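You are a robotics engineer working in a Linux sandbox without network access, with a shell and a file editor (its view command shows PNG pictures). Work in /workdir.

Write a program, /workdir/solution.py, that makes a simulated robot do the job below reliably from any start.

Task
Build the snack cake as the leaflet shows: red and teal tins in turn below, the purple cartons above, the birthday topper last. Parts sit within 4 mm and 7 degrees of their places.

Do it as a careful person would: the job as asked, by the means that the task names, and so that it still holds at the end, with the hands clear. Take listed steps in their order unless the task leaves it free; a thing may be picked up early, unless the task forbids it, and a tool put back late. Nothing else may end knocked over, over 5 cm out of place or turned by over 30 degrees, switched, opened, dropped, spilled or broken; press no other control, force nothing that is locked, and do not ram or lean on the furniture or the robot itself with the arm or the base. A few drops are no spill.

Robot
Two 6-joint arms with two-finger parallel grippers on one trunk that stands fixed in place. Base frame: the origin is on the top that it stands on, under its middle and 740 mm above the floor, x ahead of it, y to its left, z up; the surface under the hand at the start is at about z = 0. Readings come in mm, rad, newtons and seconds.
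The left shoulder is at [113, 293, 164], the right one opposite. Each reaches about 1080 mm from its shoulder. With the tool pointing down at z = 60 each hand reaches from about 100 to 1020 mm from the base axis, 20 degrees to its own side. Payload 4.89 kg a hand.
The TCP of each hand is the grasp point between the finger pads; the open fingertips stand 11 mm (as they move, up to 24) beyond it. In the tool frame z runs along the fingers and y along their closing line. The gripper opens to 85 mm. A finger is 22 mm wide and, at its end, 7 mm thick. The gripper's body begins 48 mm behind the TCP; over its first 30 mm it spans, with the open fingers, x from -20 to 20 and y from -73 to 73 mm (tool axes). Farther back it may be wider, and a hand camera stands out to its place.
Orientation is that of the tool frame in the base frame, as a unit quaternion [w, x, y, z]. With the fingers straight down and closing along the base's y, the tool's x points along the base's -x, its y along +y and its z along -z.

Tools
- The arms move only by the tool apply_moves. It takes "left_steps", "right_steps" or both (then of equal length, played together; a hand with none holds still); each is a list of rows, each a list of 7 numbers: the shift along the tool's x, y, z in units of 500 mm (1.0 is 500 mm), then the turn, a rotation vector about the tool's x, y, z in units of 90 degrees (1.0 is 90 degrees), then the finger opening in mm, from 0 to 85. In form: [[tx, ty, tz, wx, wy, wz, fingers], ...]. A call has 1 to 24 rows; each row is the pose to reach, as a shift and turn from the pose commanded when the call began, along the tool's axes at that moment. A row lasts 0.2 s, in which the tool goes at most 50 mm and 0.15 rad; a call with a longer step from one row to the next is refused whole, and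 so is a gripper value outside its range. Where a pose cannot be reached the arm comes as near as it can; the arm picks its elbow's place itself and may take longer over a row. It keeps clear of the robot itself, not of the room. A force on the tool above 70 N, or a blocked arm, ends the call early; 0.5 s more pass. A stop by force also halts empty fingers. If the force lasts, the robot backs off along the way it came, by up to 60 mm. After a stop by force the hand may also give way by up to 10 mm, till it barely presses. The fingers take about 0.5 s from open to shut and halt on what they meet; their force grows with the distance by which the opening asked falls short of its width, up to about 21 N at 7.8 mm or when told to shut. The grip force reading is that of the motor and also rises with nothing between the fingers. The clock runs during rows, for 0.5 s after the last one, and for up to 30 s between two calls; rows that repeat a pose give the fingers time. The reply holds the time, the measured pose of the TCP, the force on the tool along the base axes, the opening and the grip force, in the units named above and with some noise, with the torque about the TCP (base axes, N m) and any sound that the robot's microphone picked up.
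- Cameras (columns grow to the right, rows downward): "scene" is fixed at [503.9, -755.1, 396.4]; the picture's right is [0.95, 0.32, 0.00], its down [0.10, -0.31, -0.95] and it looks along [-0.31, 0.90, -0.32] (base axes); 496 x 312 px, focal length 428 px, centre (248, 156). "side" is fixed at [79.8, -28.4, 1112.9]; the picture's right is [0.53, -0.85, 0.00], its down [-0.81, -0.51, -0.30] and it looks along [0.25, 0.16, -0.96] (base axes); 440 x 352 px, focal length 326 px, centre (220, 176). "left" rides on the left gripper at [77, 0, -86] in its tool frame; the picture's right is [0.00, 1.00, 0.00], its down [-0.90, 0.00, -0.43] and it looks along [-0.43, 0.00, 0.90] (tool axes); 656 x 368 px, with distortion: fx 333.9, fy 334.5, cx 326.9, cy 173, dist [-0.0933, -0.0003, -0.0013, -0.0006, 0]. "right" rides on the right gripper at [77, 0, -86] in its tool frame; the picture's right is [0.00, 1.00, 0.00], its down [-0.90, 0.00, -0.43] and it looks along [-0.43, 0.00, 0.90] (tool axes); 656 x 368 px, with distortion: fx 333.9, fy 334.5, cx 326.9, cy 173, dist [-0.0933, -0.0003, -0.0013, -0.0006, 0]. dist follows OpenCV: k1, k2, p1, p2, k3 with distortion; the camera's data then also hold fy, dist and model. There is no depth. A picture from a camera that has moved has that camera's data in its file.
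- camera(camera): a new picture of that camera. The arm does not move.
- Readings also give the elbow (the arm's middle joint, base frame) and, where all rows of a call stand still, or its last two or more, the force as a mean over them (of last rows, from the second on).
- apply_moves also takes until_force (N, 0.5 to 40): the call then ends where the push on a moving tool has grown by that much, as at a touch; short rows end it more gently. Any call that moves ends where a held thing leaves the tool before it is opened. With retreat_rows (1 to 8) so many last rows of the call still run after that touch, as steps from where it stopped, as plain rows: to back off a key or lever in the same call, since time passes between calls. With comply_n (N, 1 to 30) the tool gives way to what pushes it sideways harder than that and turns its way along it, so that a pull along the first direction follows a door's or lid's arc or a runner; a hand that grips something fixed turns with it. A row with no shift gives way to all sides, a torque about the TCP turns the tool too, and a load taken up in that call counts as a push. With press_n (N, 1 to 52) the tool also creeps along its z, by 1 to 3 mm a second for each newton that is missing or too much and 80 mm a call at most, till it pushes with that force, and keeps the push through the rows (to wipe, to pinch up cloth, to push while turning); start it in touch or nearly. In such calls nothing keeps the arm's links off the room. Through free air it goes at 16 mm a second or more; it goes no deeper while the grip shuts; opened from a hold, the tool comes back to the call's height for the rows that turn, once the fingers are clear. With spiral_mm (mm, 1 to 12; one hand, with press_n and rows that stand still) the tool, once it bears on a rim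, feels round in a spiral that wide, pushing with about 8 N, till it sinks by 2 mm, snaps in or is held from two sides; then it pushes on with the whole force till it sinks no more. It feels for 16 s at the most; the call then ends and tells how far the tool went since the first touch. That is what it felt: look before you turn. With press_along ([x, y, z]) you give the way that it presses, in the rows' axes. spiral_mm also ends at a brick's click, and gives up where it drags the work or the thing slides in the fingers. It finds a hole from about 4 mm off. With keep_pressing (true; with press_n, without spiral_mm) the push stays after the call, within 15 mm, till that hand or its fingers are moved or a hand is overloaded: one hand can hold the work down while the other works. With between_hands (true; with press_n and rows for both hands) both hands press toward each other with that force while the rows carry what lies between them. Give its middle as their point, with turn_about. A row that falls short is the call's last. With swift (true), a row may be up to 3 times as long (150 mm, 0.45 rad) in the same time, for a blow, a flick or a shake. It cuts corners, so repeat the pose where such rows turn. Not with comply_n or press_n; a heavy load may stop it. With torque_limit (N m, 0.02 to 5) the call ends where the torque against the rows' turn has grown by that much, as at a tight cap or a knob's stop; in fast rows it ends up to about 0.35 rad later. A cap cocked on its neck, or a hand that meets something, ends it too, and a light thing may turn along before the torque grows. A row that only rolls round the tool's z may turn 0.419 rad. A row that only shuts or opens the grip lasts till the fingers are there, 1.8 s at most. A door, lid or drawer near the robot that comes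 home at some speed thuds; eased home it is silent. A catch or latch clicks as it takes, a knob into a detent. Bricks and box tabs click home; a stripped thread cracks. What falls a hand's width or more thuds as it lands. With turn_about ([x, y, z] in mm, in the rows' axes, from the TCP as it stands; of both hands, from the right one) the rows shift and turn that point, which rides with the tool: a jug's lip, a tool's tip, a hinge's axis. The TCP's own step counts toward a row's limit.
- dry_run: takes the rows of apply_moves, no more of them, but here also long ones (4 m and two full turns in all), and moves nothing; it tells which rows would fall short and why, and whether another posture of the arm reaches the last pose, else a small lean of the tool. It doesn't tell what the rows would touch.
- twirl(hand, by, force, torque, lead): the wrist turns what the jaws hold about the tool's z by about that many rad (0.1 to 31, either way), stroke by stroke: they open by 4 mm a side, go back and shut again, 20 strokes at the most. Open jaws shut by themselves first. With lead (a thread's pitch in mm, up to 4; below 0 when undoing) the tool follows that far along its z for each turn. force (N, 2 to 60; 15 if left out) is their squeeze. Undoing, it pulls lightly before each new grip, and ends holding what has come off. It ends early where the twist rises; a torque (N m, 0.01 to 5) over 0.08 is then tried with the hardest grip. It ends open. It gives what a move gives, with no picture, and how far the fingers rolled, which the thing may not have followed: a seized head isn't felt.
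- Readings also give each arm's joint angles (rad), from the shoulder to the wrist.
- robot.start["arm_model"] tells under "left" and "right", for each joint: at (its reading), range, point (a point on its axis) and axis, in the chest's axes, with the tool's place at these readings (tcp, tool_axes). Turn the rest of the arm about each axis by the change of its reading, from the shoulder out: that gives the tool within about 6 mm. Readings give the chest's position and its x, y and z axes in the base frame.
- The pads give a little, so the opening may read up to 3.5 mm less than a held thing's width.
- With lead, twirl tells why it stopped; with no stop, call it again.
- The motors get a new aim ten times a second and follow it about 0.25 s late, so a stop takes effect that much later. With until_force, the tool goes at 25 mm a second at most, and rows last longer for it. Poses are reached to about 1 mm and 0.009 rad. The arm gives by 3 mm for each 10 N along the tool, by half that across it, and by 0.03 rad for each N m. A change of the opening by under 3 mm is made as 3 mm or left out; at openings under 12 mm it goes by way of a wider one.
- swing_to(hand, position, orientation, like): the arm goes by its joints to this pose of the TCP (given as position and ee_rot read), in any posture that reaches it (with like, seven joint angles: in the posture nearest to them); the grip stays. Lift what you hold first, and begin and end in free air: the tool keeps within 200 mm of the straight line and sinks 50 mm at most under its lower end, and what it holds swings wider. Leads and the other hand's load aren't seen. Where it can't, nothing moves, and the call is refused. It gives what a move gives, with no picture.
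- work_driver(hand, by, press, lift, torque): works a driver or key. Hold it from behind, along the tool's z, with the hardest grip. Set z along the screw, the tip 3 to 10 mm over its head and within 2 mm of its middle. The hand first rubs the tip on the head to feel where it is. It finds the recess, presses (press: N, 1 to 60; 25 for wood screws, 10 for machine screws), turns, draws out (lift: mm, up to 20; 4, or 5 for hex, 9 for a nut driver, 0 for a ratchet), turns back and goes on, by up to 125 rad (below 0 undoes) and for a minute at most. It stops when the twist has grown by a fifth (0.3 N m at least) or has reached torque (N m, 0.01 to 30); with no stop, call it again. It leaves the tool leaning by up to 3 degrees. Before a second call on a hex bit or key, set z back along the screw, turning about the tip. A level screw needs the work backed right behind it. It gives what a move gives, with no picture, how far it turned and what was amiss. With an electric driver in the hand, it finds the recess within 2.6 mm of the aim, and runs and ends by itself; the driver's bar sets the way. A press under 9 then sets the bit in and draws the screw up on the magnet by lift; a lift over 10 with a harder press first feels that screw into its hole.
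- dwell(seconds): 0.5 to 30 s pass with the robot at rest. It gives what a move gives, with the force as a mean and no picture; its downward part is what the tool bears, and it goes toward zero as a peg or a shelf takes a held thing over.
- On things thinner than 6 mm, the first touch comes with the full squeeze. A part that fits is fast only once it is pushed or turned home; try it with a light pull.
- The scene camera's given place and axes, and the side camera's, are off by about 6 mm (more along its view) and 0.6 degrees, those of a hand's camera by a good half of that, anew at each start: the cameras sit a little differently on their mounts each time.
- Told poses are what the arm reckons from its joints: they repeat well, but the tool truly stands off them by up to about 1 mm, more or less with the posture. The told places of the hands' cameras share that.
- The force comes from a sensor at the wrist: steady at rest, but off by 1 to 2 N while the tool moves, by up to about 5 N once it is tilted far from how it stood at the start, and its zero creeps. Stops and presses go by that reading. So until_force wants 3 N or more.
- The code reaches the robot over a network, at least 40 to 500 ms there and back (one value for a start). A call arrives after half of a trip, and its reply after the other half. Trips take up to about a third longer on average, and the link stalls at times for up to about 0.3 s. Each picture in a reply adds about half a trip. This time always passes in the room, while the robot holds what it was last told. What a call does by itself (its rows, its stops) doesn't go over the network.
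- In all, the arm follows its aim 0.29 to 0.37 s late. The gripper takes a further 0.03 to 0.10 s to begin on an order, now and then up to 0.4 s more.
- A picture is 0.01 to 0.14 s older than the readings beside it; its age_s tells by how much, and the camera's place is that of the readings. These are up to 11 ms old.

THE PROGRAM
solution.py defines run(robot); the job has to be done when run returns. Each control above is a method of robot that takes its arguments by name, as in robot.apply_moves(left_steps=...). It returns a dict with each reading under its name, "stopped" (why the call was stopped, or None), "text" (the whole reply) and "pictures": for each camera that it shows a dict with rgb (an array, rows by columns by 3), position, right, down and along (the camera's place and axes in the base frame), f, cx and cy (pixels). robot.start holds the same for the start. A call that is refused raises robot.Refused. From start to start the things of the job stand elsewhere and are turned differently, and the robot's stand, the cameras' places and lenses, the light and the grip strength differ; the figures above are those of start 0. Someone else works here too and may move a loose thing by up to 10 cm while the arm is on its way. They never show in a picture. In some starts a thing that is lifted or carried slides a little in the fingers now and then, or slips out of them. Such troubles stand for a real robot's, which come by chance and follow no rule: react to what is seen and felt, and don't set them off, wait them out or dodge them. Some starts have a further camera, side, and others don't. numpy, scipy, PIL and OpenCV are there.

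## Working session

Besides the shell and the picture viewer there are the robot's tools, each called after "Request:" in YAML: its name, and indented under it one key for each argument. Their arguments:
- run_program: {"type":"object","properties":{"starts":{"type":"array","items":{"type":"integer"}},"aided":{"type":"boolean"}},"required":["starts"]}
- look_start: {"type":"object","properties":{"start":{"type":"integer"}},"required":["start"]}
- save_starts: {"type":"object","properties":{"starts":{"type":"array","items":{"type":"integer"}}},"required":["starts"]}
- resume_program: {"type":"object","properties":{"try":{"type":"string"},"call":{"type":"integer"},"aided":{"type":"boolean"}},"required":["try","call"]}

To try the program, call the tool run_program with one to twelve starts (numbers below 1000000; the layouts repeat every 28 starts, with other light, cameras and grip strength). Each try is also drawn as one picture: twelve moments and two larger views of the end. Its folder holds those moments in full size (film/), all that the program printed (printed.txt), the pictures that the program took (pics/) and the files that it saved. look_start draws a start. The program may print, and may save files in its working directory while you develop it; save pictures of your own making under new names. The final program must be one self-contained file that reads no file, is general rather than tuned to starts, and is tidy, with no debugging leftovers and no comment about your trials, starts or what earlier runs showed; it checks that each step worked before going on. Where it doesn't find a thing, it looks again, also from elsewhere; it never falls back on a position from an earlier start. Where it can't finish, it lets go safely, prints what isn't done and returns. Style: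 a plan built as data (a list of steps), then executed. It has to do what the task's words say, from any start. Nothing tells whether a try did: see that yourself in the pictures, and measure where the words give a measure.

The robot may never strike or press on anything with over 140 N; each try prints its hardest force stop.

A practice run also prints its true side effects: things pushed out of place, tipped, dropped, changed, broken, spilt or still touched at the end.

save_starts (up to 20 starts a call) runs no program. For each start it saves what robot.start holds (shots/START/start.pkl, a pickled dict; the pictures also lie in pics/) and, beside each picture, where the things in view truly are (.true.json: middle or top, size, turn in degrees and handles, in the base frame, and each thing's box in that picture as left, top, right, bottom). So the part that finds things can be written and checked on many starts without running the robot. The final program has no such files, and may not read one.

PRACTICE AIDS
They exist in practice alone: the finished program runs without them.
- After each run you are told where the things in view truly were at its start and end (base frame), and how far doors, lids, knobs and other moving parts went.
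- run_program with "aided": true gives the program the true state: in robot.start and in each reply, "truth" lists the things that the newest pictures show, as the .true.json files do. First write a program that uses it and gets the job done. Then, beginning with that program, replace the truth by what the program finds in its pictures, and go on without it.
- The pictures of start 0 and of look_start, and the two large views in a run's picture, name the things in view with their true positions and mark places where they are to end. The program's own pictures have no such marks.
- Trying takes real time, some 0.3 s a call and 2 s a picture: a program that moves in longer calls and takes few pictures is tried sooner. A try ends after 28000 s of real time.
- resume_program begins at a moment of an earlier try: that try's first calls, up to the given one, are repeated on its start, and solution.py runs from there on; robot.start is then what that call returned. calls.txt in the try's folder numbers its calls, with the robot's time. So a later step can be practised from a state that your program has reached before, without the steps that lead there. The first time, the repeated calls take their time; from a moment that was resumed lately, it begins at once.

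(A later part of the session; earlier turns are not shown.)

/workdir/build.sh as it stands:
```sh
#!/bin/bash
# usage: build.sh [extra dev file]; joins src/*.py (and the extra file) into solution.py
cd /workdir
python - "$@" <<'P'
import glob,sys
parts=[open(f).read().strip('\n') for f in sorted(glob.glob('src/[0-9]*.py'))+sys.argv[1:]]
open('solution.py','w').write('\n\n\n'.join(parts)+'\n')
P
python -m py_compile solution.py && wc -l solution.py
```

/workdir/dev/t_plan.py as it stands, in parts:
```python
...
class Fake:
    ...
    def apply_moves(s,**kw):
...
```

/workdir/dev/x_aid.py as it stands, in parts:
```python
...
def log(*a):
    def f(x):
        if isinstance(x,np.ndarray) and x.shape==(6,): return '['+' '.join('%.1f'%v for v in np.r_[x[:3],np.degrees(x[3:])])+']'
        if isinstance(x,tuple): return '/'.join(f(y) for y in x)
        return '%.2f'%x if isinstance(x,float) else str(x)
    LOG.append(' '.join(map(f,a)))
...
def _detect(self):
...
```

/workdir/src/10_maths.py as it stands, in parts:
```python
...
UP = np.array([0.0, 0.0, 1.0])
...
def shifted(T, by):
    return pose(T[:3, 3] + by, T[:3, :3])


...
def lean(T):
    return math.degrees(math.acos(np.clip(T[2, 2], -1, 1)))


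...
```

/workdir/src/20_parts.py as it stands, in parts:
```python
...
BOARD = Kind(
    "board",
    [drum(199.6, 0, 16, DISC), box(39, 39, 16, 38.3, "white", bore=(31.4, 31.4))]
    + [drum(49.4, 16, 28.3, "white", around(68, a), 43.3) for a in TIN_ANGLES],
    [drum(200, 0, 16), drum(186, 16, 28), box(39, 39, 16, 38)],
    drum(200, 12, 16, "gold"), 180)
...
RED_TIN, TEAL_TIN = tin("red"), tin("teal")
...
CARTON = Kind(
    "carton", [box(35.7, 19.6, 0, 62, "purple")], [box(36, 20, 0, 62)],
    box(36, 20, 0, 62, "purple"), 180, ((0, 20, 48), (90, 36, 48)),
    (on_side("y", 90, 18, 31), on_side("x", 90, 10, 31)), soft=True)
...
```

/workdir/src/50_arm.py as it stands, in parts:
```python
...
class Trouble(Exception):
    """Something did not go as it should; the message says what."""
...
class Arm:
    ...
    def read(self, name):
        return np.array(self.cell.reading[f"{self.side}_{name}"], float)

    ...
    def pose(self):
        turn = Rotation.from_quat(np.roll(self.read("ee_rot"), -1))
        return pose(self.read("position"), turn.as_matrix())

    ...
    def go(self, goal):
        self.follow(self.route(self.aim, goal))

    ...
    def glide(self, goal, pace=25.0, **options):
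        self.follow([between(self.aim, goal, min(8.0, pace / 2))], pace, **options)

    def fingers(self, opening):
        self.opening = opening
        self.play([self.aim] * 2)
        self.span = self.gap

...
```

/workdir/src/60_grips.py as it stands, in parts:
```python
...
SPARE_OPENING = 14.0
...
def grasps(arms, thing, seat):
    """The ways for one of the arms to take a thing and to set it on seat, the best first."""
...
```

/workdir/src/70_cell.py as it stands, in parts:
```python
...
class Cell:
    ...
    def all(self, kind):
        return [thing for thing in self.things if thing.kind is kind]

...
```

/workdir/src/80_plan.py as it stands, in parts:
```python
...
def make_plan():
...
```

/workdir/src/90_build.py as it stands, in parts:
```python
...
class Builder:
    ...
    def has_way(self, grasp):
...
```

```bash
cd /workdir; for r in 022_start1 024_start1; do echo "--- $r"; cut -c1-330 runs/$r/log.txt | head -14; done; sed -n 12,30p runs/014_start57/log.txt | cut -c1-500
```

```text
--- 022_start1
survey 16 0.00
== red tin 41 30 41.5/0.6>40.1/7.0 41.5/0.1>40.1/6.6 41.5/0.0>40.1/6.5 41.3/0.0>40.1/5.9 41.5/0.0>40.1/5.8 41.5/0.0>40.1/6.6 41.3/0.1>39.6/9.2 41.3/0.0>39.6/5.6 41.3/0.0>39.6/5.5 41.3/0.0>39.6/5.5 41.3/0.1>39.6/5.4 41.3/0.0>39.6/4.7 41.3/0.1>39.6/5.4 41.3/0.0>39.6/5.1 41.3/0.0>39.6/5.2 41.3/0.1>39.6/5.7 41.3/0.1>39.6/5.6 41.3/0.
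== teal tin 41 30 41.5/0.3>39.6/5.0 41.5/0.0>39.6/5.4 41.3/0.2>39.6/4.9 41.3/0.0>39.6/5.3 41.3/0.1>39.6/5.2 41.3/0.0>39.6/4.8 41.3/0.2>39.6/4.7 41.3/0.0>39.6/5.4 41.3/0.0>39.6/4.8 41.3/0.1>39.6/5.5 41.3/0.0>39.6/5.3 41.3/0.0>39.6/5.3 41.3/0.1>39.6/4.9 41.3/0.1>39.6/5.1 41.3/0.2>39.6/5.3 41.3/0.0>39.6/5.4 41.3/0.2>39.6/5.5 41.3/0
== red tin 41.30 30 41.5/0.3>40.1/5.7 41.5/0.1>40.3/4.7 42.0/0.0>40.1/5.5 42.0/0.1>40.3/5.7 42.0/0.1>40.1/5.1 42.0/0.0>40.1/5.6 42.0/0.0>40.1/5.5 41.5/0.0>40.1/5.7 42.0/0.0>40.3/4.9 42.0/0.0>40.1/4.9 42.0/0.0>40.1/5.3 42.0/0.1>40.1/4.9 41.5/0.0>40.1/5.8 42.0/0.0>40.1/9.5 41.5/0.0>40.1/4.7 41.5/0.2>40.1/4.9 41.5/0.0>40.1/5.7 41.5
== teal tin 41.30 30 41.5/0.3>40.3/8.1 41.5/1.2>40.3/7.2 41.5/0.5>40.3/7.5 42.0/0.2>40.3/6.9 42.0/0.1>40.3/7.0 42.0/0.0>40.3/7.1 41.5/0.0>40.3/7.0 42.0/0.1>40.3/6.9 42.0/0.0>40.3/7.4 42.0/0.0>40.3/5.3 41.3/0.6>40.3/6.1 41.3/0.4>40.3/6.4 41.3/0.6>40.3/6.0 41.3/0.3>40.3/6.0 42.0/0.0>40.3/7.0 41.5/0.0>40.3/5.6 41.3/0.7>40.3/6.4 42.
== red tin 41.60 30 42.0/0.1>40.8/7.4 41.5/1.2>40.8/6.6 41.5/0.5>40.8/6.5 41.5/0.6>40.8/6.9 41.5/0.7>40.8/7.4 41.5/1.4>40.8/7.2 41.5/0.5>40.8/6.9 41.5/0.7>40.8/7.1 41.5/0.9>40.8/6.6 41.5/0.4>40.8/7.0 41.5/0.4>40.8/7.0 41.5/0.5>40.8/6.7 41.5/0.4>40.8/7.5 41.5/1.4>40.8/7.2 41.5/0.8>40.8/6.2 41.5/1.2>40.8/7.3 41.5/0.8>40.8/6.3 42.0
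== teal tin 41.60 30 41.5/0.4>40.8/6.7 41.5/0.9>40.3/6.4 42.0/0.1>40.3/6.3 41.5/0.2>40.3/5.3 42.0/0.1>40.3/5.3 41.5/0.0>40.3/4.9 42.0/0.1>40.3/5.1 42.0/0.1>40.3/5.0 42.0/0.1>40.3/5.0 42.0/0.0>40.3/5.3 41.5/0.0>40.3/4.9 42.0/0.1>40.3/5.3 42.0/0.1>40.3/5.7 41.5/0.1>40.3/5.4 41.5/0.0>40.3/5.0 41.5/0.0>40.3/5.3 42.0/0.0>40.3/4.8 42.
== carton 35 30 35.5/1.2>34.1/7.6 36.0/1.1>34.3/6.3 35.5/1.1>34.3/5.9 35.5/1.3>34.3/5.5 35.5/1.5>34.3/5.9 35.5/1.3>34.3/5.5 35.5/1.4>34.3/6.0 35.5/1.2>34.3/5.4 35.5/1.3>34.3/5.2 35.5/1.4>34.3/6.1 35.5/1.1>34.3/5.5 35.5/1.4>34.3/5.9 35.5/1.1>34.3/5.7 35.5/1.0>34.3/5.2 35.5/0.8>34.3/5.8 35.5/1.1>34.3/6.1 35.5/1.2>34.3/6.0 35.5/1.4
== carton 35.30 30 35.5/1.2>34.3/5.8 35.5/0.9>34.3/6.0 35.5/1.3>34.3/5.3 35.5/1.2>34.3/5.6 35.5/0.6>34.3/5.3 35.5/1.3>34.3/5.5 35.5/1.2>34.3/6.2 35.5/1.7>34.3/6.3 35.5/1.3>34.3/5.0 35.5/1.3>34.3/5.6 35.5/1.5>34.3/5.8 35.5/0.8>34.3/5.5 35.5/1.0>34.1/6.8 36.0/0.7>34.1/6.5 36.0/0.4>34.1/6.4 36.0/0.2>34.1/7.0 36.0/0.3>34.1/6.9 36.0/
== carton 35.60 30 36.0/0.9>34.3/4.9 36.0/0.2>34.3/5.0 36.0/0.0>34.3/5.1 36.0/0.1>34.3/4.6 36.0/0.1>34.3/5.3 36.0/0.0>34.3/4.9 36.0/0.1>34.3/4.6 36.0/0.1>34.3/5.4 36.0/0.3>34.1/6.0 36.0/0.9>34.3/5.1 36.0/0.0>34.3/5.0 36.0/0.2>34.1/5.7 36.0/0.4>34.1/6.3 36.0/0.1>34.3/5.2 36.0/0.1>34.3/5.4 36.0/0.1>34.3/4.9 36.0/0.0>34.3/5.4 36.0/
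== carton 36 30 36.0/0.0>34.3/4.9 36.0/0.0>34.3/5.8 36.0/0.0>34.3/4.8 36.0/0.0>34.3/5.4 36.0/0.1>34.1/9.1 36.0/0.1>34.3/4.9 36.0/0.0>34.1/9.2 36.0/0.1>34.8/3.7 36.5/0.0>34.8/3.9 36.5/0.0>34.3/4.2 36.0/0.2>34.3/5.4 36.0/0.1>31.9/20.9 36.0/0.0>34.1/2.0 35.5/0.1>34.1/2.3 35.5/0.0>34.1/2.1 35.5/0.1>33.6/2.3 36.7/0.0>33.6/2.3 36.5/0.
--- 024_start1
== 56 40.50 50 1.2:41.2/1.2 1.1:41.6/0.9 1.1:41.2/2.1 1.2:41.2/0.7 1.1:41.2/1.8 1.1:41.2/1.8 1.2:41.2/1.7 1.1:41.6/1.0 1.2:41.2/1.6 1.1:41.2/1.0 1.1:41.2/1.6 1.2:41.2/0.8 1.1:41.2/2.0 1.2:41.2/1.3 1.2:41.2/2.1 1.1:41.2/0.4 1.2:41.2/2.5 1.1:41.2/0.9 1.1:41.2/2.2 1.1:41.6/1.2 1.1:41.2/1.1 1.2:41.2/1.4 1.1:41.2/2.3 1.1:41.2/1.1 1.1:41.2/1.8 1.2:41.2/1.1 1.1:41.2/1.8 1.1:41.2/0.9 1.1:41.2/2.4 1.1:41.6/0.4 1.2:41.2/1.5 1.1:41.2/1.2 1.2:41.2/2.3 1.1:41.2/1.6 1.1:41.2/2.4 1.2:41.6/1.1 1.1:41.2/2.2 1.1:
== 45 41 2 1.2:41.6/0.5(1.5:45.1/0.1) <1.2:41.6/0.2[] 0.9:41.6/0.1 0.9:41.6/0.1>
== 45 40.50 50 1.1:41.2/2.0 0.9:41.2/2.4 1.1:41.6/1.0 1.2:41.2/2.1(1.5:45.1/0.1) 1.2:41.2/3.1 0.9:41.6/0.8 1.2:41.2/2.4(1.5:45.1/0.0) 1.5:41.2/2.8 1.1:41.6/0.7(1.6:45.1/0.1) 1.1:41.2/2.1 1.2:41.2/3.1 0.9:41.6/0.9(1.6:45.1/0.0) 1.1:41.2/1.7(1.6:45.1/0.1) 0.9:41.2/2.6 1.1:41.6/0.8 1.2:41.2/2.4 0.9:41.2/2.6 1.1:41.6/1.2 1.2:41.2/2.0(1.5:45.1/0.1) 1.2:41.2/3.2 0.9:41.6/1.1(1.6:45.1/0.1) 1.1:41.2/2.2(1.6:45.1/0.1) 1.2:41.2/2.6 1.1:41.6/1.4(1.6:45.1/0.1) 1.2:41.2/2.6(1.5:45.1/0.1) 1.2:41.2/3.0 1.1:41.
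== 70 40.50 41 1.1:41.6/0.9 1.2:41.2/2.6 1.3:41.2/2.2 1.1:41.6/1.2 1.2:41.2/1.7 1.1:41.2/2.7 1.1:41.6/1.5 1.2:41.2/2.1 1.1:41.2/3.3 1.2:41.6/1.9 1.2:41.2/2.0 1.3:41.6/1.0 1.2:41.2/2.0 1.1:41.2/1.7 1.1:41.6/1.1 1.2:41.2/2.4 1.1:41.6/1.0 1.1:41.2/1.9 1.4:41.6/0.7(1.5:70.3/0.0) 1.1:41.2/1.9 1.1:41.6/0.5 1.2:41.2/2.4 1.1:41.6/1.1 1.2:41.2/2.2 1.1:41.6/1.4 1.4:41.2/2.3 1.1:41.6/1.2 1.1:41.2/1.8 1.2:41.6/0.4 1.1:41.2/2.0 1.2:41.2/0.9 1.1:41.2/2.3 1.1:41.2/0.5 1.2:41.2/2.2 1.1:41.2/1.4 1.1:41.2/1.9 1.4
== 56 39.50 50 1.1:41.2/5.3 1.1:41.2/3.2 1.2:41.2/3.7 1.1:41.6/3.8 1.1:41.6/3.0 1.2:41.6/3.2 1.1:41.6/3.0 1.1:41.6/2.8 1.2:41.6/3.2 1.1:41.6/2.8 1.1:41.6/2.6 1.1:41.6/2.8 1.1:41.6/3.0 1.2:41.6/2.5 1.1:41.6/3.4 1.2:41.6/3.2 1.1:41.6/2.8 1.1:41.6/3.2 1.1:41.6/2.8 1.1:41.6/3.6 1.2:41.6/2.8 1.1:41.6/2.7 1.1:41.6/3.0 1.2:41.6/2.8 1.3:41.6/3.4 1.2:41.6/3.2 1.1:41.6/3.7 1.1:41.6/3.1 1.2:41.6/2.5 1.1:41.6/2.3 1.2:41.6/3.3 1.1:41.6/2.8 1.1:41.6/3.3 1.2:41.6/2.8 1.1:41.6/3.0 1.2:41.6/2.9 1.1:41.6/2.8 1.2:cut: runs/024_start1/log.txt: No such file or directory
```

```bash
cd /workdir; cat > solution.py <<'E'
def run(robot):
    out=[]
    for o in (20,14,0,0,20,14,3,0,40):
        r=[[0,0,0,0,0,0,o]]*2
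        x=robot.apply_moves(left_steps=r,right_steps=r)
        out.append(f"{o}:{x['left_finger_gap']}/{x['left_grasp_force']},{x['right_finger_gap']}/{x['right_grasp_force']}")
    open('log.txt','w').write(' '.join(out)+'\n')
E
```

```text
(no output)
```

Request:
run_program:
  starts: [0,3,1,29,57]
  aided: true

```text
start 0: the program ran to its end; ended at 17 s after 9 calls; force stops 0; side effects: none; picture: runs/034_start0/film.png
truly, at the start (base frame, mm): round cake board middle [364.0, 71.0, 19.0], turned 19.0 degrees; square pillar middle [432.0, 532.0, 52.0], turned 123.0 degrees; red wafer roll tin middle [188.0, 414.0, 45.0], turned 19.0 degrees; teal wafer roll tin middle [224.0, 309.0, 45.0], turned -145.0 degrees; red wafer roll tin middle [344.0, 267.0, 45.0], turned 29.0 degrees; teal wafer roll tin middle [339.0, 477.0, 45.0], turned 79.0 degrees; red wafer roll tin middle [421.0, 238.0, 45.0], turned 90.0 degrees; teal wafer roll tin middle [316.0, 395.0, 45.0], turned 19.0 degrees; middle tier middle [382.0, -205.0, 42.0], turned 20.0 degrees; plum drop carton middle [148.0, 14.0, 31.0], turned 158.0 degrees; plum drop carton middle [242.0, 229.0, 31.0], turned 176.0 degrees; plum drop carton middle [109.0, -280.0, 31.0], turned -138.0 degrees; plum drop carton middle [122.0, -196.0, 31.0], turned 5.0 degrees; top tier middle [101.0, -110.0, 22.0], turned -161.0 degrees; birthday topper middle [526.0, 317.0, 57.0], turned -80.0 degrees; leaflet middle [613.0, -8.0, 133.0], turned -91.0 degrees
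truly, at the end (base frame, mm): round cake board middle [364.0, 71.0, 19.0], turned 19.0 degrees; square pillar middle [432.0, 532.0, 52.0], turned 123.0 degrees; red wafer roll tin middle [188.0, 414.0, 45.0], turned 19.0 degrees; teal wafer roll tin middle [224.0, 309.0, 45.0], turned -145.0 degrees; red wafer roll tin middle [344.0, 267.0, 45.0], turned 29.0 degrees; teal wafer roll tin middle [339.0, 477.0, 45.0], turned 79.0 degrees; red wafer roll tin middle [421.0, 238.0, 45.0], turned 90.0 degrees; teal wafer roll tin middle [316.0, 395.0, 45.0], turned 19.0 degrees; middle tier middle [382.0, -205.0, 42.0], turned 20.0 degrees; plum drop carton middle [148.0, 14.0, 31.0], turned 158.0 degrees; plum drop carton middle [242.0, 229.0, 31.0], turned 176.0 degrees; plum drop carton middle [109.0, -280.0, 31.0], turned -138.0 degrees; plum drop carton middle [122.0, -196.0, 31.0], turned 5.0 degrees; top tier middle [101.0, -110.0, 22.0], turned -161.0 degrees; birthday topper middle [526.0, 317.0, 57.0], turned -80.0 degrees; leaflet middle [613.0, -8.0, 133.0], turned -91.0 degrees

start 3: the program ran to its end; ended at 12 s after 9 calls; force stops 0; side effects: none; picture: runs/034_start3/film.png
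truly, at the start (base frame, mm): round cake board middle [304.0, 120.0, 19.0], turned -90.0 degrees; square pillar middle [423.0, 310.0, 52.0], turned 118.0 degrees; red wafer roll tin middle [448.0, 162.0, 45.0], turned 97.0 degrees; teal wafer roll tin middle [273.0, 294.0, 45.0], turned 173.0 degrees; red wafer roll tin middle [498.0, 345.0, 45.0], turned -113.0 degrees; teal wafer roll tin middle [294.0, 462.0, 45.0], turned 49.0 degrees; red wafer roll tin middle [192.0, 336.0, 45.0], turned 170.0 degrees; teal wafer roll tin middle [592.0, 343.0, 45.0], turned -34.0 degrees; middle tier middle [321.0, -130.0, 42.0], turned -88.0 degrees; plum drop carton middle [449.0, 235.0, 31.0], turned -9.0 degrees; plum drop carton middle [248.0, -15.0, 31.0], turned -164.0 degrees; plum drop carton middle [198.0, -87.0, 31.0], turned 157.0 degrees; plum drop carton middle [209.0, -239.0, 31.0], turned 161.0 degrees; top tier middle [410.0, -290.0, 22.0], turned 8.0 degrees; birthday topper middle [381.0, 386.0, 57.0], turned -107.0 degrees; leaflet middle [616.0, 32.0, 133.0], turned -93.0 degrees
truly, at the end (base frame, mm): round cake board middle [304.0, 120.0, 19.0], turned -90.0 degrees; square pillar middle [423.0, 310.0, 52.0], turned 118.0 degrees; red wafer roll tin middle [448.0, 162.0, 45.0], turned 97.0 degrees; teal wafer roll tin middle [273.0, 294.0, 45.0], turned 173.0 degrees; red wafer roll tin middle [498.0, 345.0, 45.0], turned -113.0 degrees; teal wafer roll tin middle [294.0, 462.0, 45.0], turned 49.0 degrees; red wafer roll tin middle [192.0, 336.0, 45.0], turned 170.0 degrees; teal wafer roll tin middle [592.0, 343.0, 45.0], turned -34.0 degrees; middle tier middle [321.0, -130.0, 42.0], turned -88.0 degrees; plum drop carton middle [449.0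, 235.0, 31.0], turned -9.0 degrees; plum drop carton middle [248.0, -15.0, 31.0], turned -164.0 degrees; plum drop carton middle [198.0, -87.0, 31.0], turned 157.0 degrees; plum drop carton middle [209.0, -239.0, 31.0], turned 161.0 degrees; top tier middle [410.0, -290.0, 22.0], turned 8.0 degrees; birthday topper middle [381.0, 386.0, 57.0], turned -107.0 degrees; leaflet middle [616.0, 32.0, 133.0], turned -93.0 degrees

start 1: the program ran to its end; ended at 12 s after 9 calls; force stops 0; side effects: none; picture: runs/034_start1/film.png
truly, at the start (base frame, mm): round cake board middle [372.0, 93.0, 19.0], turned -147.0 degrees; square pillar middle [491.0, 276.0, 52.0], turned 25.0 degrees; red wafer roll tin middle [290.0, 319.0, 45.0], turned -23.0 degrees; teal wafer roll tin middle [327.0, 418.0, 45.0], turned -9.0 degrees; red wafer roll tin middle [207.0, 468.0, 45.0], turned 151.0 degrees; teal wafer roll tin middle [362.0, 527.0, 45.0], turned -22.0 degrees; red wafer roll tin middle [185.0, 162.0, 45.0], turned -161.0 degrees; teal wafer roll tin middle [384.0, 305.0, 45.0], turned 100.0 degrees; middle tier middle [396.0, -189.0, 42.0], turned -3.0 degrees; plum drop carton middle [129.0, 36.0, 31.0], turned 159.0 degrees; plum drop carton middle [100.0, -271.0, 31.0], turned 143.0 degrees; plum drop carton middle [105.0, -173.0, 31.0], turned 148.0 degrees; plum drop carton middle [250.0, -160.0, 31.0], turned -75.0 degrees; top tier middle [407.0, -347.0, 22.0], turned 96.0 degrees; birthday topper middle [428.0, 422.0, 57.0], turned -113.0 degrees; leaflet middle [624.0, 100.0, 133.0], turned -90.0 degrees
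truly, at the end (base frame, mm): round cake board middle [372.0, 93.0, 19.0], turned -147.0 degrees; square pillar middle [491.0, 276.0, 52.0], turned 25.0 degrees; red wafer roll tin middle [290.0, 319.0, 45.0], turned -23.0 degrees; teal wafer roll tin middle [327.0, 418.0, 45.0], turned -9.0 degrees; red wafer roll tin middle [207.0, 468.0, 45.0], turned 151.0 degrees; teal wafer roll tin middle [362.0, 527.0, 45.0], turned -22.0 degrees; red wafer roll tin middle [185.0, 162.0, 45.0], turned -161.0 degrees; teal wafer roll tin middle [384.0, 305.0, 45.0], turned 100.0 degrees; middle tier middle [396.0, -189.0, 42.0], turned -3.0 degrees; plum drop carton middle [129.0, 36.0, 31.0], turned 159.0 degrees; plum drop carton middle [100.0, -271.0, 31.0], turned 143.0 degrees; plum drop carton middle [105.0, -173.0, 31.0], turned 148.0 degrees; plum drop carton middle [250.0, -160.0, 31.0], turned -75.0 degrees; top tier middle [407.0, -347.0, 22.0], turned 96.0 degrees; birthday topper middle [428.0, 422.0, 57.0], turned -113.0 degrees; leaflet middle [624.0, 100.0, 133.0], turned -90.0 degrees

start 29: the program ran to its end; ended at 12 s after 9 calls; force stops 0; side effects: none; picture: runs/034_start29/film.png
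truly, at the start (base frame, mm): round cake board middle [372.0, 93.0, 19.0], turned -147.0 degrees; square pillar middle [491.0, 276.0, 52.0], turned 25.0 degrees; red wafer roll tin middle [290.0, 319.0, 45.0], turned -23.0 degrees; teal wafer roll tin middle [327.0, 418.0, 45.0], turned -9.0 degrees; red wafer roll tin middle [207.0, 468.0, 45.0], turned 151.0 degrees; teal wafer roll tin middle [362.0, 527.0, 45.0], turned -22.0 degrees; red wafer roll tin middle [185.0, 162.0, 45.0], turned -161.0 degrees; teal wafer roll tin middle [384.0, 305.0, 45.0], turned 100.0 degrees; middle tier middle [396.0, -189.0, 42.0], turned -3.0 degrees; plum drop carton middle [129.0, 36.0, 31.0], turned 159.0 degrees; plum drop carton middle [100.0, -271.0, 31.0], turned 143.0 degrees; plum drop carton middle [105.0, -173.0, 31.0], turned 148.0 degrees; plum drop carton middle [250.0, -160.0, 31.0], turned -75.0 degrees; top tier middle [407.0, -347.0, 22.0], turned 96.0 degrees; birthday topper middle [428.0, 422.0, 57.0], turned -113.0 degrees; ceiling light switch rocker middle [734.0, 500.0, 403.0], turned to 7.0 degrees (shut -7.0, open 7.0)
truly, at the end (base frame, mm): round cake board middle [372.0, 93.0, 19.0], turned -147.0 degrees; square pillar middle [491.0, 276.0, 52.0], turned 25.0 degrees; red wafer roll tin middle [290.0, 319.0, 45.0], turned -23.0 degrees; teal wafer roll tin middle [327.0, 418.0, 45.0], turned -9.0 degrees; red wafer roll tin middle [207.0, 468.0, 45.0], turned 151.0 degrees; teal wafer roll tin middle [362.0, 527.0, 45.0], turned -22.0 degrees; red wafer roll tin middle [185.0, 162.0, 45.0], turned -161.0 degrees; teal wafer roll tin middle [384.0, 305.0, 45.0], turned 100.0 degrees; middle tier middle [396.0, -189.0, 42.0], turned -3.0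 degrees; plum drop carton middle [129.0, 36.0, 31.0], turned 159.0 degrees; plum drop carton middle [100.0, -271.0, 31.0], turned 143.0 degrees; plum drop carton middle [105.0, -173.0, 31.0], turned 148.0 degrees; plum drop carton middle [250.0, -160.0, 31.0], turned -75.0 degrees; top tier middle [407.0, -347.0, 22.0], turned 96.0 degrees; birthday topper middle [428.0, 422.0, 57.0], turned -113.0 degrees; ceiling light switch rocker middle [734.0, 500.0, 403.0], turned to 7.0 degrees (shut -7.0, open 7.0)
truly, parts that move: ceiling light switch rocker turns from -7 (shut) to 7 (open) degrees: 7 at the start, 7 to 7 on the way, 7 at the end

start 57: the program ran to its end; ended at 13 s after 9 calls; force stops 0; side effects: none; picture: runs/034_start57/film.png
truly, at the start (base frame, mm): round cake board middle [372.0, 93.0, 19.0], turned -147.0 degrees; square pillar middle [491.0, 276.0, 52.0], turned 25.0 degrees; red wafer roll tin middle [290.0, 319.0, 45.0], turned -23.0 degrees; teal wafer roll tin middle [327.0, 418.0, 45.0], turned -9.0 degrees; red wafer roll tin middle [207.0, 468.0, 45.0], turned 151.0 degrees; teal wafer roll tin middle [362.0, 527.0, 45.0], turned -22.0 degrees; red wafer roll tin middle [185.0, 162.0, 45.0], turned -161.0 degrees; teal wafer roll tin middle [384.0, 305.0, 45.0], turned 100.0 degrees; middle tier middle [396.0, -189.0, 42.0], turned -3.0 degrees; plum drop carton middle [129.0, 36.0, 31.0], turned 159.0 degrees; plum drop carton middle [100.0, -271.0, 31.0], turned 143.0 degrees; plum drop carton middle [105.0, -173.0, 31.0], turned 148.0 degrees; plum drop carton middle [250.0, -160.0, 31.0], turned -75.0 degrees; top tier middle [407.0, -347.0, 22.0], turned 96.0 degrees; birthday topper middle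 [428.0, 422.0, 57.0], turned -113.0 degrees; ceiling light switch rocker middle [734.0, 500.0, 403.0], turned to 7.0 degrees (shut -7.0, open 7.0)
truly, at the end (base frame, mm): round cake board middle [372.0, 93.0, 19.0], turned -147.0 degrees; square pillar middle [491.0, 276.0, 52.0], turned 25.0 degrees; red wafer roll tin middle [290.0, 319.0, 45.0], turned -23.0 degrees; teal wafer roll tin middle [327.0, 418.0, 45.0], turned -9.0 degrees; red wafer roll tin middle [207.0, 468.0, 45.0], turned 151.0 degrees; teal wafer roll tin middle [362.0, 527.0, 45.0], turned -22.0 degrees; red wafer roll tin middle [185.0, 162.0, 45.0], turned -161.0 degrees; teal wafer roll tin middle [384.0, 305.0, 45.0], turned 100.0 degrees; middle tier middle [396.0, -189.0, 42.0], turned -3.0 degrees; plum drop carton middle [129.0, 36.0, 31.0], turned 159.0 degrees; plum drop carton middle [100.0, -271.0, 31.0], turned 143.0 degrees; plum drop carton middle [105.0, -173.0, 31.0], turned 148.0 degrees; plum drop carton middle [250.0, -160.0, 31.0], turned -75.0 degrees; top tier middle [407.0, -347.0, 22.0], turned 96.0 degrees; birthday topper middle [428.0, 422.0, 57.0], turned -113.0 degrees; ceiling light switch rocker middle [734.0, 500.0, 403.0], turned to 7.0 degrees (shut -7.0, open 7.0)
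truly, parts that move: ceiling light switch rocker turns from -7 (shut) to 7 (open) degrees: 7 at the start, 7 to 7 on the way, 7 at the end
```

```bash
cd /workdir; tail -n 3 runs/034_*/log.txt
```

```text
==> runs/034_start0/log.txt <==
20:19.5/0.0,19.5/0.0 14:13.5/0.1,13.5/0.0 0:0.0/17.1,0.0/17.0 0:0.0/16.9,0.0/17.1 20:20.1/0.0,20.1/0.0 14:14.1/0.0,14.1/0.0 3:2.1/0.0,2.1/0.1 0:0.0/17.4,0.0/17.3 40:39.9/0.1,39.9/0.0

==> runs/034_start1/log.txt <==
20:20.4/0.0,19.9/0.1 14:14.4/0.0,13.9/0.2 0:0.0/18.7,0.0/19.5 0:0.0/18.2,0.0/19.1 20:19.9/0.1,19.9/0.1 14:13.9/0.0,13.9/0.0 3:1.9/0.1,1.9/0.1 0:0.0/20.3,0.0/20.1 40:40.1/0.0,40.1/0.1

==> runs/034_start29/log.txt <==
20:20.0/0.3,19.6/0.1 14:14.0/0.1,13.7/0.2 0:0.0/31.6,0.0/31.3 0:0.0/31.3,0.0/31.3 20:20.0/0.0,20.0/0.1 14:14.0/0.0,14.0/0.1 3:4.0/0.1,4.0/0.1 0:0.0/31.9,0.0/31.5 40:40.0/0.0,40.0/0.2

==> runs/034_start3/log.txt <==
20:19.6/0.1,19.6/0.0 14:13.6/0.0,14.4/0.1 0:0.0/34.6,0.0/34.1 0:0.0/34.3,0.0/34.3 20:20.0/0.0,20.0/0.1 14:14.0/0.0,14.0/0.0 3:4.0/0.1,4.0/0.1 0:0.0/35.0,0.0/34.8 40:40.0/0.0,40.0/0.0

==> runs/034_start57/log.txt <==
20:20.4/0.0,20.4/0.0 14:14.5/0.0,14.5/0.1 0:0.0/25.3,0.0/21.9 0:0.0/25.8,0.0/22.2 20:19.9/0.1,19.9/0.1 14:14.1/0.0,14.1/0.1 3:2.1/0.1,2.1/0.0 0:0.0/25.6,0.0/24.8 40:39.9/0.0,39.9/0.0
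```

```bash
cd /workdir; cat > dev/x_sq.py <<'E'
def _run(robot):
    b=Builder(robot,make_plan());cell=b.cell;_detect(cell);cell.lost=[];b.cake=cell.all(BOARD)[0]
    tins=[t for t in cell.things if t.kind in(RED_TIN,TEAL_TIN)]
    def raw(arm,rows):
        t0=cell.reading['clock']
        cell.reading=robot.apply_moves(**{arm.side+'_steps':[[0,0,z/500,0,0,0,o] for z,o in rows]})
        return f"{cell.reading['clock']-t0:.1f}:{arm.gap}/{float(arm.read('grasp_force'))}"+('!' if cell.reading['stopped'] else '')
    def goto(t,hold=0):
        k=t.kind;keep=k.holds;k.holds=keep[hold:hold+1]
        for g in itertools.islice(grasps(cell.arms,t,shifted(t.pose,UP*130)),10):
            g.seat=shifted(t.pose,UP*130)
            if b.has_way(g): break
        k.holds=keep
        arm=g.arm;arm.fingers(g.width+SPARE_OPENING);arm.go(t.pose@g.tool);return arm
    S=lambda *o:[[(0,x)]*2 for x in o]
    jobs=list(zip(tins,[0]*6,[S(41,38,56),S(41,38,56),S(40.5,56),S(40,56),[[(0,41)],[(0,38)],[(0,56)]],S(42,39,56)]))
    jobs+=list(zip(cell.all(CARTON),[0]*4,[S(19,16,34),S(18.5,34),S(18,34),S(20,17,34)]))
    for t,hold,calls in jobs:
        try: arm=goto(t,hold)
        except Trouble as e: log(e);continue
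        out=[]
        for n in range(40):
            r=[raw(arm,c) for c in calls];out.append('>'.join(r[:-1]))
            if '!' in out[-1]: break
        log('==',t.kind.name,calls,len(out));log(' '.join(out))
E
./build.sh dev/x_aid.py dev/x_sq.py
```

```text
1633 solution.py
```

Request:
run_program:
  starts: [3,29]
  aided: true

```text
start 3: the program ran to its end; ended at 630 s after 447 calls; force stops 0; side effects: cake tin0 broken; cake tin1 broken; cake tin4 broken; cake tin5 broken; cake carton2 broken; picture: runs/035_start3/film.png
truly, at the start (base frame, mm): round cake board middle [304.0, 120.0, 19.0], turned -90.0 degrees; square pillar middle [423.0, 310.0, 52.0], turned 118.0 degrees; red wafer roll tin middle [448.0, 162.0, 45.0], turned 97.0 degrees; teal wafer roll tin middle [273.0, 294.0, 45.0], turned 173.0 degrees; red wafer roll tin middle [498.0, 345.0, 45.0], turned -113.0 degrees; teal wafer roll tin middle [294.0, 462.0, 45.0], turned 49.0 degrees; red wafer roll tin middle [192.0, 336.0, 45.0], turned 170.0 degrees; teal wafer roll tin middle [592.0, 343.0, 45.0], turned -34.0 degrees; middle tier middle [321.0, -130.0, 42.0], turned -88.0 degrees; plum drop carton middle [449.0, 235.0, 31.0], turned -9.0 degrees; plum drop carton middle [248.0, -15.0, 31.0], turned -164.0 degrees; plum drop carton middle [198.0, -87.0, 31.0], turned 157.0 degrees; plum drop carton middle [209.0, -239.0, 31.0], turned 161.0 degrees; top tier middle [410.0, -290.0, 22.0], turned 8.0 degrees; birthday topper middle [381.0, 386.0, 57.0], turned -107.0 degrees; leaflet middle [616.0, 32.0, 133.0], turned -93.0 degrees
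truly, at the end (base frame, mm): round cake board middle [304.0, 120.0, 19.0], turned -90.0 degrees; square pillar middle [423.0, 310.0, 52.0], turned 118.0 degrees; red wafer roll tin middle [443.0, 123.0, 45.0], turned 97.0 degrees; teal wafer roll tin middle [273.0, 293.0, 45.0], turned 173.0 degrees; red wafer roll tin middle [497.0, 345.0, 45.0], turned -111.0 degrees; teal wafer roll tin middle [293.0, 461.0, 45.0], turned 49.0 degrees; red wafer roll tin middle [191.0, 335.0, 45.0], turned 169.0 degrees; teal wafer roll tin middle [471.0, 232.0, 45.0], turned -55.0 degrees; middle tier middle [321.0, -130.0, 42.0], turned -88.0 degrees; plum drop carton middle [432.0, 180.0, 10.0], turned -22.0 degrees; plum drop carton middle [248.0, -15.0, 31.0], turned -164.0 degrees; plum drop carton middle [197.0, -88.0, 31.0], turned 157.0 degrees; plum drop carton middle [208.0, -239.0, 31.0], turned 161.0 degrees; top tier middle [410.0, -290.0, 22.0], turned 8.0 degrees; birthday topper middle [381.0, 386.0, 57.0], turned -107.0 degrees; ceiling light switch rocker middle [734.0, 500.0, 403.0], turned to 7.0 degrees (shut -7.0, open 7.0)
truly, parts that move: ceiling light switch rocker turns from -7 (shut) to 7 (open) degrees: 7 at the start, 7 to 7 on the way, 7 at the end

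start 29: the program ran to its end; ended at 1092 s after 780 calls; force stops 1, the hardest at 91 N; side effects: cake tin5 broken; cake tin5 is still touched; picture: runs/035_start29/film.png
truly, at the start (base frame, mm): round cake board middle [372.0, 93.0, 19.0], turned -147.0 degrees; square pillar middle [491.0, 276.0, 52.0], turned 25.0 degrees; red wafer roll tin middle [290.0, 319.0, 45.0], turned -23.0 degrees; teal wafer roll tin middle [327.0, 418.0, 45.0], turned -9.0 degrees; red wafer roll tin middle [207.0, 468.0, 45.0], turned 151.0 degrees; teal wafer roll tin middle [362.0, 527.0, 45.0], turned -22.0 degrees; red wafer roll tin middle [185.0, 162.0, 45.0], turned -161.0 degrees; teal wafer roll tin middle [384.0, 305.0, 45.0], turned 100.0 degrees; middle tier middle [396.0, -189.0, 42.0], turned -3.0 degrees; plum drop carton middle [129.0, 36.0, 31.0], turned 159.0 degrees; plum drop carton middle [100.0, -271.0, 31.0], turned 143.0 degrees; plum drop carton middle [105.0, -173.0, 31.0], turned 148.0 degrees; plum drop carton middle [250.0, -160.0, 31.0], turned -75.0 degrees; top tier middle [407.0, -347.0, 22.0], turned 96.0 degrees; birthday topper middle [428.0, 422.0, 57.0], turned -113.0 degrees; ceiling light switch rocker middle [734.0, 500.0, 403.0], turned to 7.0 degrees (shut -7.0, open 7.0)
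truly, at the end (base frame, mm): round cake board middle [372.0, 93.0, 19.0], turned -147.0 degrees; square pillar middle [491.0, 276.0, 52.0], turned 25.0 degrees; red wafer roll tin middle [290.0, 319.0, 45.0], turned -24.0 degrees; teal wafer roll tin middle [327.0, 418.0, 45.0], turned -9.0 degrees; red wafer roll tin middle [206.0, 468.0, 45.0], turned 149.0 degrees; teal wafer roll tin middle [361.0, 526.0, 45.0], turned -21.0 degrees; red wafer roll tin middle [184.0, 163.0, 45.0], turned -162.0 degrees; teal wafer roll tin middle [443.0, 295.0, 320.0], turned 68.0 degrees; middle tier middle [396.0, -189.0, 42.0], turned -3.0 degrees; plum drop carton middle [131.0, 31.0, 29.0], turned 158.0 degrees; plum drop carton middle [100.0, -271.0, 31.0], turned 143.0 degrees; plum drop carton middle [104.0, -173.0, 31.0], turned 148.0 degrees; plum drop carton middle [250.0, -160.0, 31.0], turned -75.0 degrees; top tier middle [407.0, -347.0, 22.0], turned 96.0 degrees; birthday topper middle [428.0, 422.0, 57.0], turned -113.0 degrees; topper holder middle [428.0, 422.0, 15.0], turned 67.0 degrees
truly, parts that move: ceiling light switch rocker turns from -7 (shut) to 7 (open) degrees: 7 at the start, 7 to 7 on the way, 7 at the end
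```

```bash
cd /workdir; cat > dev/sq_sum.py <<'E'
import sys,re,glob
for f in sorted(glob.glob(f'/workdir/runs/{sys.argv[1]}_*/log.txt')):
    print(f)
    for l in open(f):
        if l.startswith('=='): print(l.strip()[:150]);continue
        w=l.split()
        if '/' in l and len(w)>6:
            import numpy as np
            F=np.array([float(re.findall(r'/([\d.]+)',x)[-1]) for x in w])
            print('   ',*w[:2],'..',*w[-2:],'F',np.percentile(F,[0,10,50,90,100]))
        else: print('   ',l.strip()[:300])
E
python dev/sq_sum.py 035
```

```text
/workdir/runs/035_start29/log.txt
    survey 16 0.00
== red tin [[(0, 41), (0, 41)], [(0, 38), (0, 38)], [(0, 56), (0, 56)]] 40
    1.4:41.6/0.9>1.4:40.4/8.2 1.4:41.2/1.4>1.4:40.0/8.5 .. 1.4:41.2/0.0>1.2:39.6/3.8 1.4:41.2/0.1>1.2:39.6/3.7 F [3.6  3.79 7.25 8.32 8.6 ]
== teal tin [[(0, 41), (0, 41)], [(0, 38), (0, 38)], [(0, 56), (0, 56)]] 40
    1.4:41.6/0.5>1.4:40.0/8.7 1.4:40.8/0.6>1.4:40.0/6.9 .. 1.4:40.8/0.1>1.2:39.3/3.2 1.4:40.8/0.1>1.2:39.3/3.9 F [3.2  3.5  3.9  6.72 8.7 ]
== red tin [[(0, 40.5), (0, 40.5)], [(0, 56), (0, 56)]] 40
    1.4:41.6/1.5 1.3:41.2/2.8 .. 1.4:41.2/1.3 1.4:41.2/2.8 F [0.5  0.89 1.9  2.8  3.1 ]
== teal tin [[(0, 40), (0, 40)], [(0, 56), (0, 56)]] 40
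    1.3:41.2/4.1 1.4:41.2/3.7 .. 1.4:41.2/3.6 1.4:41.2/3.9 F [3.3  3.6  3.85 4.11 4.3 ]
== red tin [[(0, 41)], [(0, 38)], [(0, 56)]] 40
    1.2:41.6/1.5>1.2:40.8/10.8 1.1:41.6/1.2>1.2:40.8/10.2 .. 1.2:41.2/1.4>1.2:40.4/9.7 1.2:41.2/1.4>1.3:40.4/10.2 F [ 9.6   9.7  10.2  10.61 10.8 ]
== teal tin [[(0, 42), (0, 42)], [(0, 39), (0, 39)], [(0, 56), (0, 56)]] 11
    1.4:42.0/0.6>1.8:40.8/8.6 1.4:42.4/0.0>1.1:41.2/6.1 .. 1.4:42.4/0.1>1.2:40.8/3.7 1.3:42.4/0.0>1.7:38.7/0.1! F [0.1 3.7 6.1 8.3 8.6]
    the left arm was stopped: stopped in row 19 (left hand): the force on the tool passed its limit at 91 N (the readings are from after the stop); the commanded pose is now the measured one
== carton [[(0, 18.5), (0, 18.5)], [(0, 34), (0, 34)]] 1
    1.5:17.9/0.1!
== carton [[(0, 18), (0, 18)], [(0, 34), (0, 34)]] 40
    1.4:19.2/2.8 1.4:19.2/3.8 .. 1.3:19.2/3.8 1.4:19.2/4.0 F [2.8  3.49 3.7  4.   4.3 ]
== carton [[(0, 20), (0, 20)], [(0, 17), (0, 17)], [(0, 34), (0, 34)]] 40
    1.4:20.0/0.3>1.2:18.9/8.7 1.4:20.0/0.0>1.2:18.9/5.5 .. 1.4:20.4/0.0>1.2:18.5/7.4 1.4:20.0/0.1>1.1:18.5/6.9 F [4.7  4.9  6.05 7.81 8.7 ]
/workdir/runs/035_start3/log.txt
    survey 16 0.00
== red tin [[(0, 41), (0, 41)], [(0, 38), (0, 38)], [(0, 56), (0, 56)]] 1
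    1.4:41.6/1.3>2.3:37.6/0.1!
== teal tin [[(0, 41), (0, 41)], [(0, 38), (0, 38)], [(0, 56), (0, 56)]] 1
    1.4:41.6/2.1>1.8:38.0/0.1!
== red tin [[(0, 40.5), (0, 40.5)], [(0, 56), (0, 56)]] 40
    1.4:41.6/1.7 1.4:41.2/2.6 .. 1.3:41.2/1.6 1.3:41.2/2.7 F [0.7  1.28 2.05 2.92 3.3 ]
== teal tin [[(0, 40), (0, 40)], [(0, 56), (0, 56)]] 40
    1.3:41.2/4.1 1.3:41.2/4.7 .. 1.4:41.2/4.0 1.4:41.2/3.6 F [3.5 3.6 4.1 4.6 5. ]
== red tin [[(0, 41)], [(0, 38)], [(0, 56)]] 40
    1.2:41.6/2.3>1.8:40.0/8.4 1.1:41.2/0.1>1.9:39.6/8.1 .. 1.1:41.6/0.0>1.0:38.4/0.1 1.4:41.6/0.0>1.6:38.4/0.4 F [ 0.   0.   0.1  8.2 15.6]
== teal tin [[(0, 42), (0, 42)], [(0, 39), (0, 39)], [(0, 56), (0, 56)]] 1
    1.4:42.4/0.1>2.0:40.8/0.1!
== carton [[(0, 19), (0, 19)], [(0, 16), (0, 16)], [(0, 34), (0, 34)]] 2
    1.4:24.0/37.2>2.0:20.0/22.3 1.3:19.2/0.1>2.1:17.2/4.7!
== carton [[(0, 18.5), (0, 18.5)], [(0, 34), (0, 34)]] 4
    1.4:19.6/1.5 1.4:19.2/2.7 1.4:19.2/3.6 1.6:18.4/0.1!
== carton [[(0, 18), (0, 18)], [(0, 34), (0, 34)]] 1
    1.5:18.0/0.0!
== carton [[(0, 20), (0, 20)], [(0, 17), (0, 17)], [(0, 34), (0, 34)]] 40
    1.3:20.0/0.0>1.2:18.8/9.4 1.3:20.0/0.1>1.1:18.8/9.4 .. 1.4:20.0/0.0>1.1:18.8/9.4 1.3:20.0/0.0>1.2:18.8/9.9 F [ 7.8   8.69  9.2   9.71 10.4 ]
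```

```bash
cd /workdir; cat > dev/x_sq.py <<'E'
def _run(robot):
    b=Builder(robot,make_plan());cell=b.cell;_detect(cell);cell.lost=[];b.cake=cell.all(BOARD)[0]
    tins=[t for t in cell.things if t.kind in(RED_TIN,TEAL_TIN)]
    def raw(arm,rows):
        t0=cell.reading['clock']
        cell.reading=robot.apply_moves(**{arm.side+'_steps':[[0,y/500,z/500,0,0,0,o] for y,z,o in rows]})
        return f"{cell.reading['clock']-t0:.1f}:{arm.gap}/{float(arm.read('grasp_force'))}"+('!' if cell.reading['stopped'] else '')
    def goto(t,hold=0):
        k=t.kind;keep=k.holds;k.holds=keep[hold:hold+1]
        g=next((g for g in itertools.islice(grasps(cell.arms,t,shifted(t.pose,UP*130)),10) if lean(g.tool)>170 and b.has_way(replace(g,seat=shifted(t.pose,UP*130)))),None)
        k.holds=keep
        if g is None: raise Trouble('skip')
        arm=g.arm;arm.fingers(g.width+SPARE_OPENING);arm.go(t.pose@g.tool);return arm,g
    jobs=list(zip(tins,[0]*6,[(40.5,),(40,),(41,45,40),(41,45,39.5),(41.3,39.6),(39.5,)]))
    jobs+=list(zip(cell.all(CARTON),[0,0,0,1],[(18.3,),(19,23,18),(19.5,17.8),(34,)]))
    for t,hold,calls in jobs:
        try: arm,g=goto(t,hold)
        except Trouble as e: log(e);continue
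        out=[];O=g.width+SPARE_OPENING
        for n in range(16):
            r=[raw(arm,[(0,0,c)]) for c in calls];out.append(r[0]+'>'+r[-1] if len(r)>1 else r[0])
            if '!' in out[-1]: break
            if n==15:
                raw(arm,[(0,-10,calls[-1])]*2);cell.reading=robot.dwell(seconds=1);w=arm.read('mean force')[2]
                F=[]
                for z in (9,1,1,1,1,1,1): raw(arm,[(0,z,calls[-1])]);F.append(float(arm.read('force')[2]))
                raw(arm,[(0,0,O)]);cell.reading=robot.dwell(seconds=1);log('push',w,arm.read('mean force')[2],str(F).replace(' ',''))
            else:
                raw(arm,[(0,0,O),(1.5*(-1)**n,0,O)])
        raw(arm,[(0,0,O)]);arm.aim=arm.pose;arm.glide(shifted(arm.aim,70*UP))
        log('==',t.kind.name,str(calls),len(out));log(' '.join(out))
E
./build.sh dev/x_aid.py dev/x_sq.py
```

```text
1639 solution.py
```

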